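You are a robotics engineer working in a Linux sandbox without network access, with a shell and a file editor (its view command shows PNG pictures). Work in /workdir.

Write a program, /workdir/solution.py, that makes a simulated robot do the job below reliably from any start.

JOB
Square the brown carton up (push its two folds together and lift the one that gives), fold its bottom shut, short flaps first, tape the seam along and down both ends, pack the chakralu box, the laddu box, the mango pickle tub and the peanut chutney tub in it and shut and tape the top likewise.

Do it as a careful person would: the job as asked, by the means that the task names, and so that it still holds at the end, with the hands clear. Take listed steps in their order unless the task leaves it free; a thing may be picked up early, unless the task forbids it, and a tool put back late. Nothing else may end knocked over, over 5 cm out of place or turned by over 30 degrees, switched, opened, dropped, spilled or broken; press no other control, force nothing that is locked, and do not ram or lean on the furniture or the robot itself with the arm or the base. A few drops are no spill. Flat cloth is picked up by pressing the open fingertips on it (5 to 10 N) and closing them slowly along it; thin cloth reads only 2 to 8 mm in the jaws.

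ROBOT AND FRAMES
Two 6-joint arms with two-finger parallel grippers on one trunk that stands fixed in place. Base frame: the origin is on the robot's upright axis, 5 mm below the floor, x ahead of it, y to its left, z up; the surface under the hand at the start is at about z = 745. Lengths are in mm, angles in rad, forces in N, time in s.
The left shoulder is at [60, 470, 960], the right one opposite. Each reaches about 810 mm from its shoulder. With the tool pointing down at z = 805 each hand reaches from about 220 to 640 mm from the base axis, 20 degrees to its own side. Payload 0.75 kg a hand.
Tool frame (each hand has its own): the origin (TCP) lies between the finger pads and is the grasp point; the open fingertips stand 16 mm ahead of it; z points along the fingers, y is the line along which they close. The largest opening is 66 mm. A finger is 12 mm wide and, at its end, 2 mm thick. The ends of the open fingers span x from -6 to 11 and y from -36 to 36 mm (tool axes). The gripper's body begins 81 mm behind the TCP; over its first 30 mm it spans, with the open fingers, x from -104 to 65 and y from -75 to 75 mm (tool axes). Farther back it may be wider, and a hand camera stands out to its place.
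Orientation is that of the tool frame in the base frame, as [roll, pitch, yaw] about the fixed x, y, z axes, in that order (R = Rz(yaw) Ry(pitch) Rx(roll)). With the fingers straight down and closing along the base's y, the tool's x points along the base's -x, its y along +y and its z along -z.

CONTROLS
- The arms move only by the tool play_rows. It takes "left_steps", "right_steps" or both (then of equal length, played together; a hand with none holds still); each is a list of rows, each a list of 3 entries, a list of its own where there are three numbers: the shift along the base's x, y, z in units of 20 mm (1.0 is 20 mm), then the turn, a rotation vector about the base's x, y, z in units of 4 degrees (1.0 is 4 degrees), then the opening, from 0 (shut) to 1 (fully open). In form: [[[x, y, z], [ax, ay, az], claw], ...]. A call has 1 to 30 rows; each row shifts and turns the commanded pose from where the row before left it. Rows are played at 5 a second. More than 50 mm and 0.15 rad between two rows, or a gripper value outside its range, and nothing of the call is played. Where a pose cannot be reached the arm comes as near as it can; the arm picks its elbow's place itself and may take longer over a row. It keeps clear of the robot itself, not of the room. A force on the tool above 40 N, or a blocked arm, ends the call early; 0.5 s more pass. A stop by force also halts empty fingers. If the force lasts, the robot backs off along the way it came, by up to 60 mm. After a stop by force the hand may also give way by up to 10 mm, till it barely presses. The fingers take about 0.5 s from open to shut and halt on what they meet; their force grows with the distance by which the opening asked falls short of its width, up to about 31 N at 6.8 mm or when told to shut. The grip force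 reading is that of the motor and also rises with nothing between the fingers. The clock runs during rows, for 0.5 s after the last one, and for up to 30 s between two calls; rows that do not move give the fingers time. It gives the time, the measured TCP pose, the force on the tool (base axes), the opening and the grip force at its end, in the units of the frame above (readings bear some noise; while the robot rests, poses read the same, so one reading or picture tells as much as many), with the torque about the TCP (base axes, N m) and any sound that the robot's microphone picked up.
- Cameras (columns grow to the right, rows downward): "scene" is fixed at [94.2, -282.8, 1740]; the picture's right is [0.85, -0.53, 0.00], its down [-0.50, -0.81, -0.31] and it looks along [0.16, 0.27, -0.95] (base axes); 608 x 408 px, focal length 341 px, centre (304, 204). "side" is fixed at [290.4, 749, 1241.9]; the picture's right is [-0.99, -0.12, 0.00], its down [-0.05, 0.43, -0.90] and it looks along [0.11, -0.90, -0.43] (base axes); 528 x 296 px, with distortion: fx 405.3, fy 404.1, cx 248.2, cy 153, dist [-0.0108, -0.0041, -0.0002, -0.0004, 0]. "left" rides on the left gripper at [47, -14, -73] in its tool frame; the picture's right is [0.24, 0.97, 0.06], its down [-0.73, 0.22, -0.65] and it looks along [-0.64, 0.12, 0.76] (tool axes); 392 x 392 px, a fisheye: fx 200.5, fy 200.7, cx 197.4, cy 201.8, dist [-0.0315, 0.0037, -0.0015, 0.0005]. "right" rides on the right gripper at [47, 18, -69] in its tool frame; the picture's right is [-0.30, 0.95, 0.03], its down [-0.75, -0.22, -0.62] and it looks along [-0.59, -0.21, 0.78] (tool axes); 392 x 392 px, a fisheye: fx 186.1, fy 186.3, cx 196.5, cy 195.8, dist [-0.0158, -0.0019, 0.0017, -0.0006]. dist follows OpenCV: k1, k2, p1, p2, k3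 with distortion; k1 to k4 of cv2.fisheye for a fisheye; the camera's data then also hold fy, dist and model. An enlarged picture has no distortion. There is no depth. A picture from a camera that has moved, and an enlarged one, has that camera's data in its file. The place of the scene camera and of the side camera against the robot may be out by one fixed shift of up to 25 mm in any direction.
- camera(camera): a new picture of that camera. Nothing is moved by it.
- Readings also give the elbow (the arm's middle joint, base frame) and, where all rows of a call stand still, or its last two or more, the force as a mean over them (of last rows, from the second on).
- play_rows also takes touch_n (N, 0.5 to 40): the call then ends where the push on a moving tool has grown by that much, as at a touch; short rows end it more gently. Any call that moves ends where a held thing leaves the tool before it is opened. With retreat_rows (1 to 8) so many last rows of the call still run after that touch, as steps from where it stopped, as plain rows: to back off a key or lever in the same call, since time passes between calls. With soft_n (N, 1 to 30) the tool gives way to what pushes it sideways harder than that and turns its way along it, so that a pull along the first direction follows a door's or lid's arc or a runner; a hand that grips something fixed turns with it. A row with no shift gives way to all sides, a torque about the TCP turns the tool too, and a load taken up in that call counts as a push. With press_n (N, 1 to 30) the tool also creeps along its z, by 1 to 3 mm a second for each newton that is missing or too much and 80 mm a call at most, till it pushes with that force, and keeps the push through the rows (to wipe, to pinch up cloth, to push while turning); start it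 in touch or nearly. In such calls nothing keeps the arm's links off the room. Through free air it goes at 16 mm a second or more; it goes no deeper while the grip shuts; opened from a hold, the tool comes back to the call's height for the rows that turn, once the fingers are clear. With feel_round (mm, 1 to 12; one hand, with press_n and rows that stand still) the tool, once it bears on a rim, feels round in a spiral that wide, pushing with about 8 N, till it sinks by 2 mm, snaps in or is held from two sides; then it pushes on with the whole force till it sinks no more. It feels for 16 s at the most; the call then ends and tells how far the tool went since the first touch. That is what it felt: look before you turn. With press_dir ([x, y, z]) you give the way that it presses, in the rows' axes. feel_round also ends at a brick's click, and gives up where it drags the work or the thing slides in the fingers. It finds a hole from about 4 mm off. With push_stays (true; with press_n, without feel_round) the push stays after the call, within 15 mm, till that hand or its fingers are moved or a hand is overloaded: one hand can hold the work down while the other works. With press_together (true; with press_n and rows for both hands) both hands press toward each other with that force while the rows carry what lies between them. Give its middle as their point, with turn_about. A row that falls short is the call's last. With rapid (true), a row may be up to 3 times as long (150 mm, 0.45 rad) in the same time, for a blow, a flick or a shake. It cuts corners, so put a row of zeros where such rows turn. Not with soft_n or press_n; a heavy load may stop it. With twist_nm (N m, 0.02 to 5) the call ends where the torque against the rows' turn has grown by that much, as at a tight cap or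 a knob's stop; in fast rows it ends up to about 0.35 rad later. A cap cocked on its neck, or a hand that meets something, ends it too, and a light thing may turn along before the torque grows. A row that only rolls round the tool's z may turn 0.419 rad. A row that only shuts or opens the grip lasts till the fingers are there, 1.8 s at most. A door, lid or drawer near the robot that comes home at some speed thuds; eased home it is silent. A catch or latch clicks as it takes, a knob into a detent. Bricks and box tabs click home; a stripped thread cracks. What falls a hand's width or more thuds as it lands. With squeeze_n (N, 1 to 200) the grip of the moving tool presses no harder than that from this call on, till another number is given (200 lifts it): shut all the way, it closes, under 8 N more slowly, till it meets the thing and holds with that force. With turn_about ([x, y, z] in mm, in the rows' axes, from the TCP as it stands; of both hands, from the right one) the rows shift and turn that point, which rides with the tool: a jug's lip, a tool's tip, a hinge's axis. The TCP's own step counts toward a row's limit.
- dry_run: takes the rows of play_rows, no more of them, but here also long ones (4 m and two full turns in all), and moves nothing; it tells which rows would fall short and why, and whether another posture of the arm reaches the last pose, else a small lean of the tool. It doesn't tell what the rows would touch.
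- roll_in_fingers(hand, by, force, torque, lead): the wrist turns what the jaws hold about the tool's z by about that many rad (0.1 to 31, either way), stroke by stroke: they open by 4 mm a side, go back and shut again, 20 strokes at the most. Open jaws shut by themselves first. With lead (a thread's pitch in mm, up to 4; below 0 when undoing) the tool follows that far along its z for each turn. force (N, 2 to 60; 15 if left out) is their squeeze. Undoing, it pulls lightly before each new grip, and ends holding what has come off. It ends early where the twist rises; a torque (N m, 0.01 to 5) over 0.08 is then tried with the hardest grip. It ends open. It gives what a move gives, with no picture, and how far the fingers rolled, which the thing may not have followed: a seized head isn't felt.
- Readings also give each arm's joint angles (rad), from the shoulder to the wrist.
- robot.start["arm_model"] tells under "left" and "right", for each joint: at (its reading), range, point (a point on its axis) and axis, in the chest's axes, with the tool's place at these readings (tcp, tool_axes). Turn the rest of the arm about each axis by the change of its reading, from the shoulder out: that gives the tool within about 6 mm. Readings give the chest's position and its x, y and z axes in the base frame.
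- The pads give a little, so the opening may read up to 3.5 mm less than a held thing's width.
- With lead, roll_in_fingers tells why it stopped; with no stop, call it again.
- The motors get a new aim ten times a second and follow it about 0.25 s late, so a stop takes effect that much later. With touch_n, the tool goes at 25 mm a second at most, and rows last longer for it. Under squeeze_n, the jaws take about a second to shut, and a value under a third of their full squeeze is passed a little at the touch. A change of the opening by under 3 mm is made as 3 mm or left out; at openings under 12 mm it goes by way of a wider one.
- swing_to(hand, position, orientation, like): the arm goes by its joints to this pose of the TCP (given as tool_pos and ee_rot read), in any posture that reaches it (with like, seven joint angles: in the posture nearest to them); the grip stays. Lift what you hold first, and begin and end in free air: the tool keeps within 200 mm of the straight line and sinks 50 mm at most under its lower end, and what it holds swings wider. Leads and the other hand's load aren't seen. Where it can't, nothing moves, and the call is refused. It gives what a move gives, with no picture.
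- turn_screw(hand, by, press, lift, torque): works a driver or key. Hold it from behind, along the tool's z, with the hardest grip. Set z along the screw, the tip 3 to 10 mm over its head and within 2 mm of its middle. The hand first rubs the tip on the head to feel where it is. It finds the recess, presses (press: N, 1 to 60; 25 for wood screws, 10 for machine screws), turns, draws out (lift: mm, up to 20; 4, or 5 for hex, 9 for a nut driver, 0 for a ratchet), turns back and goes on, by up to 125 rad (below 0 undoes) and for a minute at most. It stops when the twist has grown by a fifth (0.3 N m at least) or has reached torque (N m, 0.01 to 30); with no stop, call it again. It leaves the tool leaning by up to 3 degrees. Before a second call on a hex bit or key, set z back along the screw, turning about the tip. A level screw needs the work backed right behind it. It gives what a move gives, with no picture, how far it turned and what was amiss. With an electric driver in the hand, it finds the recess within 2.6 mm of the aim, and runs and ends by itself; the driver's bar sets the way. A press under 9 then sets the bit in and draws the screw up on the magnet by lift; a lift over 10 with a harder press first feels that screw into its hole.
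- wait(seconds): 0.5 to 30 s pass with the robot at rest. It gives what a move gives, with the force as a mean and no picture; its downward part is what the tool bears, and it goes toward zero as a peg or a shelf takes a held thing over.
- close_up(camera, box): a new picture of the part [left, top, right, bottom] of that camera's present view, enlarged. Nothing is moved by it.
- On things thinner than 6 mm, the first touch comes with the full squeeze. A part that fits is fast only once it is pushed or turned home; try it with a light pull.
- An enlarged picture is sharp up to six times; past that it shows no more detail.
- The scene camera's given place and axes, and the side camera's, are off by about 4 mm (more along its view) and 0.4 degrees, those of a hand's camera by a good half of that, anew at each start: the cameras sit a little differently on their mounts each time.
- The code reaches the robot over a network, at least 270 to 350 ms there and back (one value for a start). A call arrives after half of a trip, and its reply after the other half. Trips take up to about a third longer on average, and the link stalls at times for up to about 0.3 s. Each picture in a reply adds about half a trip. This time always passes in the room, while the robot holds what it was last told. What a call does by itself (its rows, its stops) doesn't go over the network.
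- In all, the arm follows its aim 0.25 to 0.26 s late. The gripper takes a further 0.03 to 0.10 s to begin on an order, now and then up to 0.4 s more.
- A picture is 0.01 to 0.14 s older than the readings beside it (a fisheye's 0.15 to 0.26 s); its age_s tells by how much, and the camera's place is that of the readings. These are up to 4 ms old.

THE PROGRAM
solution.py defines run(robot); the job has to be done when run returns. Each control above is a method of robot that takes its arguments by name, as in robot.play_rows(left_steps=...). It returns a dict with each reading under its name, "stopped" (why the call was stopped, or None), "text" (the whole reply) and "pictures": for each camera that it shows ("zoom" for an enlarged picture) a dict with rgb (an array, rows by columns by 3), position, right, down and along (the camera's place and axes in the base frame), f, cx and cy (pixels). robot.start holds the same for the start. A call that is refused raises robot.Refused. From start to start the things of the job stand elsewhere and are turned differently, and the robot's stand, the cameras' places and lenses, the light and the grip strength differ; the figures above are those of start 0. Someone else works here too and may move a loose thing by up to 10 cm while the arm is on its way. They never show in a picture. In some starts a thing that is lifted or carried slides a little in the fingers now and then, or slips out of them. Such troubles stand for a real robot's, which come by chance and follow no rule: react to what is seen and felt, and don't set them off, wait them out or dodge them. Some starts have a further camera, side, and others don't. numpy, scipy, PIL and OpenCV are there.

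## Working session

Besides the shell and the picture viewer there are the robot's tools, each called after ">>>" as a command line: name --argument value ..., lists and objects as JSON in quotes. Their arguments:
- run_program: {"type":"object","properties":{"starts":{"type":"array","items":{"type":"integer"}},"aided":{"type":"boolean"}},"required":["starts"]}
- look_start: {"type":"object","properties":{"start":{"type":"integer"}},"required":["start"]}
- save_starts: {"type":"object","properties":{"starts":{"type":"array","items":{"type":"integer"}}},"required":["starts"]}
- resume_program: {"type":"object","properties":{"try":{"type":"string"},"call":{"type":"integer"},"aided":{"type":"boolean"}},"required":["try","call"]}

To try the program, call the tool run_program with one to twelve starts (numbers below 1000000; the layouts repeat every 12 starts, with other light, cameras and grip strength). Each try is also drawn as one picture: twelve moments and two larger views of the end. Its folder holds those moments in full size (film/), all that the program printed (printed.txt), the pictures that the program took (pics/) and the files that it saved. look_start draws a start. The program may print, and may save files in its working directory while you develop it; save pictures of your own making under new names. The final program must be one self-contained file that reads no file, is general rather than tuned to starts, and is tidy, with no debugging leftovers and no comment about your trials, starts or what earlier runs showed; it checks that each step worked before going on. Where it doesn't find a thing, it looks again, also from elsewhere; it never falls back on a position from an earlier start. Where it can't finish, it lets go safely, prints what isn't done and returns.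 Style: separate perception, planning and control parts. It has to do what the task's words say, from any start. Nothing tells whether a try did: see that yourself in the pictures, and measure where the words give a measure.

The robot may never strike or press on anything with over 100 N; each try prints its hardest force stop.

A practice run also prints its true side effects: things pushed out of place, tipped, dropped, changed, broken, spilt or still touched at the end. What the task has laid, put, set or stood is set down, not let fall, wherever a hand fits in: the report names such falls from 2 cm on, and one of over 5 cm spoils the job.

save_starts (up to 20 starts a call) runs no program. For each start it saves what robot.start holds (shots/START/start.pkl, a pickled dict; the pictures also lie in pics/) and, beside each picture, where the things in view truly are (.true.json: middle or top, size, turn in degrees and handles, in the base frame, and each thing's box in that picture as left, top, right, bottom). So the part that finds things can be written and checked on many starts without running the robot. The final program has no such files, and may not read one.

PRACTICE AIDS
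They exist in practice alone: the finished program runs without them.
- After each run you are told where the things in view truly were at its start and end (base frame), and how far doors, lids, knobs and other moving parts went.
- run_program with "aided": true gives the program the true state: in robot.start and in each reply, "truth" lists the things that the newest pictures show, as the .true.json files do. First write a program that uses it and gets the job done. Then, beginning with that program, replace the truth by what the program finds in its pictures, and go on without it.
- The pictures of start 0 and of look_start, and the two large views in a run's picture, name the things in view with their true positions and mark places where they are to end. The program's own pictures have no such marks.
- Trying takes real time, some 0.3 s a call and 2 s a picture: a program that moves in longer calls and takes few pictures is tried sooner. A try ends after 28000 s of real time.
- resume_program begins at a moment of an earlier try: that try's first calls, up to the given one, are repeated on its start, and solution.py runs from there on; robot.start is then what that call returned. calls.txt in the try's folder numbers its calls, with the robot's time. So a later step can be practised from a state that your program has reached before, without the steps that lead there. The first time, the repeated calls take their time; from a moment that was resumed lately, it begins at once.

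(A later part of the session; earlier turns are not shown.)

```bash
cd /workdir && wc -l s/*.py && cat b.sh
```

```text
  170 s/a_geo.py
  257 s/b_models.py
  195 s/c_vision.py
  110 s/d_eyes.py
  166 s/e_room.py
  195 s/f_strokes.py
  174 s/g_control.py
  472 s/h_job.py
  137 s/z_dev.py
 1876 total
#!/bin/bash
# b.sh final | b.sh [STOP [RUN CALL]] : builds solution.py (dev build: logs, stop before the step named STOP or at the first 'fail', resume state)
cd /workdir; python3 - "$@" <<'P'
import sys,glob,base64
a=sys.argv[1:]; s='\n\n'.join(open(f).read() for f in sorted(glob.glob('s/[a-h]_*.py')))
if a[:1]!=['final']:
    s+='\n\n'+open('s/z_dev.py').read()
    if a and a[0]: s+='STOP = %r\n'%a[0]
    if len(a)>1: s+='STATE = %r\n'%base64.b64encode(open(glob.glob(f'runs/{a[1]}*/state_{a[2]}.pkl')[0],'rb').read()).decode()
compile(s,'solution.py','exec'); open('solution.py','w').write(s); print(len(s.split('\n')),'lines')
P
```

```bash
cd /workdir && cat s/h_job.py
```

```text
# =========================================================================== job

def station(x, y, yaw):
    return BASE.moved((x, y, 0), yaw)


def best_of(plan, cases):
    """The ways that plan gives for the first of the cases that is good enough, or else for the best one."""
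    best, best_merit, failure = None, -np.inf, Failed('there is no free place')
    for case in cases:
        try:
            ways = plan(*case)
        except Failed as error:
            failure = error
            continue
        merit = min(way.merit for way in ways)
        if merit > best_merit:
            best, best_merit = ways, merit
        if merit > 10:
            break
    if best is None:
        raise failure
    return best


class Worker:
    """What the steps of the job have in common: looking for things, getting at them, and moving them."""
    MIDDLE = station(412, -54, -56)

    def __init__(self, robot):
        self.rig = Rig(robot)
        self.room, (self.left, self.right) = self.rig.room, self.rig.hands
        self.eyes, self.things = Eyes(robot, self.room), self.room.things
        self.load, self.gun_home = None, None

    @property
    def carton(self):
        return self.things['carton']

    def nearest_hand(self, point):
        return min(self.rig.hands, key=lambda hand: math.dist(point, hand.arm.shoulder))

    def views_from(self, hand, postures):
        """The joint readings and the hand camera's view in each of the postures."""
        views = []
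        for posture in postures:
            self.rig.travel(hand, posture, 1.0)
            self.rig.wait()
            views.append((hand.joints, self.eyes.from_hand(hand)))
        self.rig.park(hand)
        return views

    def seek(self, name, *guesses):
        """Finds a thing: where it is guessed to be, else anywhere in the scene camera's view, else with the hands' cameras."""
        if self.eyes.find(name, *guesses):
            return
        self.rig.park(*(hand for hand in self.rig.hands if not hand.held))
        if self.eyes.scan(name, guesses, self.eyes.tiles()) and self.eyes.find(name, self.things[name]):
            return
        if 'carton' in self.things and self.carton.encloses(guesses[0]) and self.things.get(name) is guesses[0]:
            return  # it was let go in the carton, whose walls hide it
        for middle in [guesses[0].origin] + self.eyes.TILES:
            hand = next((self.rig.hands[hand is self.left] for hand in self.rig.hands if hand.held), self.nearest_hand(middle))
            views = self.views_from(hand, self.room.viewpoints(hand, middle, 2, distances=(330, 400)))
            if self.eyes.scan(name, guesses, [(middle, view) for _, view in views]):
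                return
        raise Failed(f'the {name} is nowhere to be seen')

    def look_round(self):
        """Finds again whatever seems to have moved, and tells whether anything has."""
        before = dict(self.things)
        for name in self.eyes.moved_things():
            self.seek(name, self.things[name])
        moved = [name for name, thing in before.items() if not self.things[name].near(thing, 8, 4)]
        if 'tape gun' in moved and before['tape gun'].near(self.gun_home, 20, 10):
            self.gun_home = self.things['tape gun']
        return bool(moved)

    def approach(self, plan):
        """Takes the hands to the beginning of the ways that plan gives. What is in the way is set aside first."""
        for _ in range(6):
            ways = plan()
            blockers = sorted(name for way in ways for name in way.blockers)
            if blockers:
                self.set_aside(blockers[0], ways)
                continue
            for way in ways:
                self.rig.travel(way.hand, way.path[0], way.poses('ready')[0].grip)
            if not self.look_round():
                return ways
        raise Failed('the way could not be cleared')

    def grasp(self, name, plan):
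        """Shuts a hand on a thing after a close look at it, by a way that is told in the thing's frame."""
        for _ in range(3):
            way, = self.approach(plan)
            hand = way.hand
            self.rig.wait()
            if not self.eyes.locate(name, [(self.eyes.from_hand(hand), way.frame)], 20, 9):
                self.rig.park()
                self.seek(name, way.frame)
            elif self.things[name].near(way.frame, 10, 6):
                break
        else:
            raise Failed(f'the {name} was not seen under the hand')
        way.frame = thing = self.things[name]
        self.rig.arrive([way], 'over', 50, within=1.5)
        self.rig.perform([way], 'reach', 40)
        self.rig.jaws(hand, 0.0, squeeze_n=thing.SQUEEZE)
        self.rig.wait()
        self.load, hand.held, hand.weight = (name, way), way.poses('reach')[0].inner(self.things.pop(name)), 0.0
        if hand.has_lost_hold:
            raise Failed(f'the jaws missed the {name}')
        hand.weight = 0.6 * thing.WEIGHT * (way.poses('lift')[-1].origin[2] > hand.goal.origin[2] + 10)
        self.rig.perform([way], 'lift', 55, 20)
        hand.weight /= 0.6
        return way

    def release(self):
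        """Opens the jaws that hold the load, and takes it to rest where it is."""
        name, way = self.load
        hand = way.hand
        thing = hand.tool.outer(hand.held)
        self.things[name] = thing.but(axes=rot(UP, thing.yaw)).rested(self.room.table + 2 * CARD * self.carton.encloses(thing))
        self.load, hand.held = None, None
        self.rig.jaws(hand, way.poses('ready')[0].grip)
        self.rig.jaws(hand, hand.grip, squeeze_n=200)

    def put_back(self):
        """Sets the load down where it was taken from."""
        name, way = self.load
        hand, poses = way.hand, way.poses('lift')
        strides = [hand.goal.strides(pose, 25, 10) for pose in poses]
        if min(strides) > 1:
            self.rig.travel(hand, hand.arm.posture(poses[-1], way.path[-1]))
        else:
            poses = poses[:1 + strides.index(1)]
        hand.weight *= 0.6
        self.rig.trace({hand: poses[::-1]}, 55, 20)
        self.release()
        self.rig.perform([way], 'ready', 60)
        self.rig.park()
        self.seek(name, self.things[name])

    def withdraw(self):
        """After a failure: frees the hands, puts back what they hold, and parks them."""
        for hand in self.rig.hands:
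            thing = hand.held and hand.tool.outer(hand.held)
            if thing and (hand.has_lost_hold or thing.axes[2, 2] > 0.9 and thing.solid().lowest() < self.room.table + 12):
                self.release()
        for hand in self.rig.hands:
            self.rig.back_off(hand)
        self.rig.park(*(hand for hand in self.rig.hands if not hand.held))
        if self.load:
            self.put_back()

    def shift(self, name, goals):
        """Moves a loose thing to the first of the goals that suits. Goods are lifted a little; the gun is drawn over the table."""
        def plan(goal):
            thing = self.things[name]
            lift, hand = 55 * isinstance(thing, Good), self.nearest_hand(thing.origin)
            return [self.room.choose(hand, thing, shifting, [thing.inner(goal)], [lift], grasps_of(thing, (0, 26, -20)), touching=[name], takes=thing)]

        way = self.grasp(name, lambda: best_of(plan, [(goal,) for goal in goals]))
        self.rig.perform([way], 'carry', 60)
        self.release()
        self.rig.perform([way], 'leave', 60)
        self.rig.park()
        self.seek(name, self.things[name], way.frame)

    def take(self, name, plan):
        """Grasps a thing by the way that plan gives for it. If it lies awkwardly for that, it is shifted first."""
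        def handy(thing):
            try:
                return plan(thing)[0].ease > 0.1
            except Failed:
                return False

        if not handy(self.things[name]):
            self.shift(name, list(itertools.islice(filter(handy, self.free_places(name, (0, 15, -15, 30, -30))), 6)))
        self.grasp(name, lambda: plan(self.things[name]))

    def free_places(self, name, turns=(0,)):
        """Places to which a loose thing may go, nearest first. It comes no nearer to the table's edge than is known to be safe."""
        thing, solids = self.things[name], self.room.solids(name, 'table').values()
        places = (thing.moved(rot(UP, azimuth) @ X * distance, turn) for distance in range(0, 220, 30) for turn in turns
                  for azimuth in range(0, 360, 30 if distance else 360))
        return (place for place in places if place.origin[0] > min(thing.origin[0] - 1, 360)
                and min(solid.distance(place.rim()).min() for solid in solids) > (35 if isinstance(thing, Good) else 15))

    def set_aside(self, name, ways):
        if self.load:
            raise Failed(f'the {name} is in the way')
        swept = np.vstack([way.swept for way in ways])
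        self.rig.park()
        places = (place for place in self.free_places(name) if (place.solid().distance(swept[:, :3]) - swept[:, 3]).min() > 20
                  and np.linalg.norm((place.rim() - self.MIDDLE.origin)[:, :2], axis=1).min() > 240)
        self.shift(name, list(itertools.islice(places, 12)))

    def carry(self, goals):
        """Takes the carton between both hands to the first of the goals (station, roll about its length) that suits."""
        def plan(goal, roll, lift):
            stages = moving_carton(self.carton, goal, roll, lift)
            sweeps = np.insert(np.vstack([stage.rim() for stage in stages[2:]]), 3, 2.0, axis=1)
            pairs, ways = (0, 180, -20, 160, 20, 200, -40, 140, 40, 220)[:10 if roll else 2], []
            for hand in (self.right, self.left):
                leans = (0.8, 1.2) if hand is self.right and self.carton.flaps.any() and not roll else (0.24,)
                ways.append(self.room.choose(hand, BASE, clasping, [stages], [-hand.side], pairs, leans, (0.2, 0.0), sweeps=sweeps))
            ways[0].stages = stages
            return ways

        ways = self.approach(lambda: best_of(plan, goals))
        first, *_, last = ways[0].stages
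        self.rig.perform(ways, 'press', 30)
        self.rig.perform(ways, 'carry', 40, 18)
        self.things['carton'] = last
        self.rig.perform(ways, 'leave', 30)
        self.seek('carton', last, first.but(origin=last.origin, axes=rot(UP, last.yaw - first.yaw) @ first.axes).rested(self.room.table), first)
        self.rig.park()

    def bring(self, goal):
        """Has the carton stand at a station, with the end that is to be worked on uppermost."""
        for _ in range(6):
            if self.carton.roll:
                rolls = (-90, 90) if abs(self.carton.roll) == 180 else (-self.carton.roll,)
                self.carry([(station(*place), roll, lift) for lift in (14, 48) for place in ROLLING for roll in rolls])
            elif goal is None or self.carton.near(goal, 12, 3.5):
                return
            else:
                self.carry([(goal, 0, 0)])
        raise Failed('the carton could not be brought to its place')


ROLLING = [(415, -30, -70), (415, -30, -80), (415, -30, -90), (440, -30, -80), (390, -30, -80)]


class Job(Worker):
    """The steps of the job. Each of them checks its result, and is tried anew if it fails."""
    TRIES = 5

    def __init__(self, robot):
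        super().__init__(robot)
        self.tried, self.packed = 0, []
        self.todo = [('find the carton and calibrate the arms', self.calibrate), ('find the other things', self.survey),
                     ('square the carton up', self.square), *self.shutting('bottom'), ('turn the carton over', self.turn_over),
                     *((f'pack the {name}', self.pack, name) for name in GOODS), *self.shutting('top'), ('put the tape gun back', self.tidy)]

    def shutting(self, end):
        return [(f"fold the {end}'s short flaps", self.fold_short_flaps), (f"fold the {end}'s far flap", self.fold_far_flap),
                (f"fold the {end}'s near flap", self.fold_near_flap), (f'tape the {end}', self.tape)]

    def do(self):
        while self.todo and self.attempt(*self.todo[0]):
            self.todo.pop(0)
        if self.todo:
            self.attempt('let go', self.withdraw)
        print('Not done: ' + '; '.join(step[0] for step in self.todo) + '.' if self.todo else 'The carton is packed and taped.')

    def attempt(self, title, step, *arguments):
        for self.tried in range(self.TRIES):
            try:
                if self.tried:
                    self.recover()
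                step(*arguments)
                return True
            except Failed as failure:
                print(f'Trying to {title}: {failure}.')
        return False

    def recover(self):
        self.withdraw()
        if self.gun_home:
            self.look_round()

    def calibrate(self):
        """Finds the flat carton, and from both hands' views of it how the arms, the cameras and the table truly stand."""
        for hand in self.rig.hands:
            self.rig.swing(hand, hand.aim)
        self.rig.park()
        self.eyes.locate('leaflet', [(self.eyes.overhead(vec(720, 0, 850)[None], 420), Leaflet((690, 0, TABLE), rot(UP, -90)))], 280, 180)
        self.seek('carton', Carton(self.MIDDLE.origin, rot(UP, -90) @ rot(X, 90), 2).rested(TABLE))
        shots = {hand.calibration: self.views_from(hand, self.room.viewpoints(hand, self.carton.origin, 14)) for hand in self.rig.hands}
        (carton, offsets, calibrations), counts = calibrate(self.carton, self.eyes.around([self.carton], 40), shots)
        if counts[:, 0].sum() < 0.85 * counts[:, 1].sum():
            raise Failed('the views of the carton do not agree')
        self.things['carton'], self.eyes.offsets, self.room.table = carton, offsets, carton.solid().lowest()
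        self.left.calibration, self.right.calibration = calibrations

    def survey(self):
        if 'leaflet' in self.things:
            self.eyes.find('leaflet', self.things['leaflet'].rested(self.room.table))
        tiles = self.eyes.tiles()
        for name, thing in {'tape gun': Gun(BASE.origin, BASE.axes), **GOODS}.items():
            guess = self.MIDDLE.outer(thing).rested(self.room.table)
            self.seek(name, self.things[name] if self.eyes.scan(name, [guess], tiles) else guess)
        self.gun_home = self.things['tape gun']

    def square(self):
        def plan(v, drift):
            wall = station(*self.carton.point(-WIDTH / 2 * vec(cos(self.carton.skew), sin(self.carton.skew), 0))[:2], self.carton.yaw).moved(UP * self.room.table)
            rise = (0, 1.5, -1.5)[self.tried % 3]
            return [self.room.choose(hand, wall, squaring, [-hand.side], [self.carton.skew], [v], [drift], [rise], (-1, 1), touching=('carton', 'table'))
                    for hand in self.rig.hands]

        def tip(way):
            return way.frame.local(way.hand.tool.point(Pose.TIP))

        def standing(skew, u):
            return ways[0].frame.outer(self.carton.but(origin=X * (u + WIDTH / 2 * cos(skew)), axes=rot(X, 90), skew=skew)).rested(self.room.table)

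        rig = self.rig
        if self.carton.skew > 78:
            return
        ways = self.approach(lambda: best_of(plan, itertools.product((-15, 15, -40, 40), (60, 30, 0))))
        rig.perform(ways, 'feel', 30)
        for way in ways:
            way.frame = way.frame.moved(UP * np.clip(tip(way)[2], -4, 4))
        rig.perform(ways, 'hover', 40)
        rig.arrive(ways, 'level', 20, within=0.6)
        rig.perform(ways, 'squeeze', 20)
        rig.perform(ways, 'lift', 40)
        if self.carton.skew < 25 and math.dist(*map(tip, ways)) > LENGTH + WIDTH - 6:
            rig.trace({way.hand: way.poses('ready', 'hover', 'level', 'squeeze', 'lift')[::-1] for way in ways}, 40)
            raise Failed('the folds did not part')
        rig.perform(ways, 'raise', 40)
        rig.perform(ways, 'hold', 40)
        u = tip(ways[0])[0] + END
        self.things['carton'] = standing(88, u)
        rig.perform(ways, 'give way', 100)
        rig.park(self.left)
        rig.perform(ways, 'bend', 40)
        rig.wait(2)
        rig.perform(ways, 'leave', 30)
        rig.park()
        self.seek('carton', *(standing(skew, u) for skew in (88, 78, 98, 66, 50, 30, 2)))
        if self.carton.skew < 78:
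            raise Failed('the carton has sprung back')

    def check_flaps(self, flaps, expected, least):
        self.things['carton'], before = self.carton.folded(flaps, expected), self.carton
        self.rig.park()
        self.seek('carton', self.carton, before)
        angles = self.eyes.flap_angles(*flaps)
        if min(angles) < least:
            self.things['carton'] = self.carton.folded(flaps, angles)
            raise Failed('a flap has sprung back')
        self.things['carton'] = self.carton.folded(flaps, expected)

    def fold_short_flaps(self):
        """Folds both short flaps right in, and holds them there till they have lost their spring."""
        self.bring(self.MIDDLE)
        ways = self.approach(lambda: [self.room.choose(hand, self.carton, folding_a_short_flap, [-hand.side], (1, -1), (0, 0.15, -0.15, 0.3, -0.3))
                                      for hand in self.rig.hands])
        self.rig.perform(ways, 'fold', 30)
        self.rig.wait(25)
        self.rig.perform(ways, 'leave', 30)
        self.check_flaps([LEFT, RIGHT], 80, least=68)

    def fold_far_flap(self):
        rig = self.rig
        self.bring(self.MIDDLE)
        push, wedge = self.approach(lambda: [self.room.choose(self.left, self.carton, folding_the_far_flap, (1, -1), (0, -0.15, -0.3)),
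                                             self.room.choose(self.right, self.carton, wedging_the_short_flaps)])
        rig.perform([wedge], 'lower', 50)
        rig.perform([wedge], 'wedge', 15)
        rig.jaws(self.right, 1.0)
        rig.perform([push], 'fold', 12)
        rig.jaws(self.right, 0.4)
        rig.perform([wedge], 'leave', 100)
        rig.wait(15)
        rig.perform([push], 'leave', 40)
        self.check_flaps([FAR], 52, least=40)

    def fold_near_flap(self):
        rig = self.rig
        self.bring(self.MIDDLE)
        push, brace = ways = self.approach(lambda: [self.room.choose(self.right, self.carton, folding_the_near_flap, (1, -1)),
                                                    self.room.choose(self.left, self.carton, bracing_the_far_wall, (1, -1), (-0.45, -0.35))])
        rig.perform(ways, 'touch', 30)
        (stand,), outward, lean = brace.poses('touch'), self.carton.axes[:, 1], 0.0
        for pose in push.poses('fold'):
            lean = np.clip(lean + (self.left.tool.origin - stand.origin) @ outward, -3, 25)  # the soft arm must not yield
            rig.trace({self.right: [pose], self.left: [stand.moved(-lean * outward)]}, 8)
        rig.wait(15)
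        rig.perform(ways, 'leave', 30)
        self.check_flaps([NEAR], 52, least=38)

    def lay_tape(self):
        """Makes one pass with the gun, while the other hand holds the flaps down."""
        rig = self.rig
        roller, holder = self.approach(lambda: [self.room.choose(self.right, self.carton, taping, [self.right.held]),
                                                self.room.choose(self.left, self.carton, holding_the_flaps_down, (1, -1))])
        rig.perform([holder], 'hold', 30)
        shut = self.carton.folded([NEAR, RIGHT, FAR, LEFT], 90)
        if not self.eyes.locate('carton', [(self.eyes.around([shut], 40), shut)], 25, 8):
            raise Failed('the flaps did not go down')
        self.right.held = self.eyes.held_gun(self.right)
        roller = Way(self.right, self.carton, taping(self.right.held))
        rig.perform([roller], 'right end', 20, 12)
        rig.heard = ''
        rig.perform([roller], 'first half', 20, 12)
        if rig.heard.count('rip') < 2:
            raise Failed('no tape was heard to come off the roll')
        rig.perform([holder], 'give way', 35)
        rig.perform([roller], 'second half', 20, 12)
        rig.perform([roller], 'left end', 20, 12)
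        rig.perform([roller], 'cut', 40, 15)
        rig.perform([holder], 'leave', 80)

    def is_taped(self):
        if not self.eyes.taped(self.eyes.around([self.carton]), [(u, 0, LONG_HINGE + CARD / 2) for u in range(-102, 103, 6)]):
            return False
        for hand in self.rig.hands:
            end = -hand.side
            postures = self.room.viewpoints(hand, self.carton.point((end * END, 0, 30)), 1, self.carton.yaw + 90 + 90 * end + vec(0, -25, 25), (25, 40), (150, 190))
            for _, view in self.views_from(hand, postures):
                if not self.eyes.taped(view, [(end * END, 0, z) for z in range(8, 45, 6)]):
                    return False
        return True

    def tape(self):
        self.bring(self.MIDDLE)
        self.take('tape gun', lambda gun: [self.room.choose(self.right, gun, lifting_the_gun, (1, -1), (0, 30, -30), (0, -60, 60, -120), (0, -60, 60),
                                                            touching=['tape gun'], takes=gun)])
        self.lay_tape()
        self.rig.park(self.left)
        self.put_back()
        self.seek('carton', self.carton)
        if not self.is_taped():
            raise Failed('the tape does not run all the way')

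    def turn_over(self):
        if self.carton.flaps[0].any():
            self.things['carton'] = self.carton.flipped()
        self.bring(None)

    def put_in(self, name):
        good = self.things[name]
        hand = self.nearest_hand(good.origin)

        def put():
            return best_of(lambda column, row: [self.room.choose(hand, self.carton, putting_in, [good], [hand.side], [column], [row])],
                           free_slots(good, self.packed))

        self.bring(station(407, 80 * hand.side, 4 * hand.side - 90) if good.is_tub else station(403, 37 * hand.side, 10 * hand.side - 90))
        put()
        self.take(name, lambda thing: [self.room.choose(hand, thing, picking_up, grasps_of(thing), touching=[name])])
        way, = self.approach(put)
        self.rig.perform([way], 'lower', 40)
        self.release()
        self.rig.trace({hand: [pose.but(grip=1.0) for pose in way.poses('lower')[::-1]]}, 60)
        self.rig.park()
        self.seek('carton', self.carton)
        self.seek(name, self.things[name])

    def pack(self, name):
        if not self.carton.encloses(self.things[name]):
            self.put_in(name)
        if not self.carton.encloses(self.things[name]):
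            raise Failed(f'the {name} lies outside the carton')
        self.packed.append(self.carton.inner(self.things.pop(name)))

    def tidy(self):
        self.look_round()
        if not self.things['tape gun'].near(self.gun_home, 20, 10):
            self.shift('tape gun', [self.gun_home])
        if not self.things['tape gun'].near(self.gun_home, 30, 18):
            raise Failed('the tape gun is not where it was')


def run(robot):
    Job(robot).do()
```

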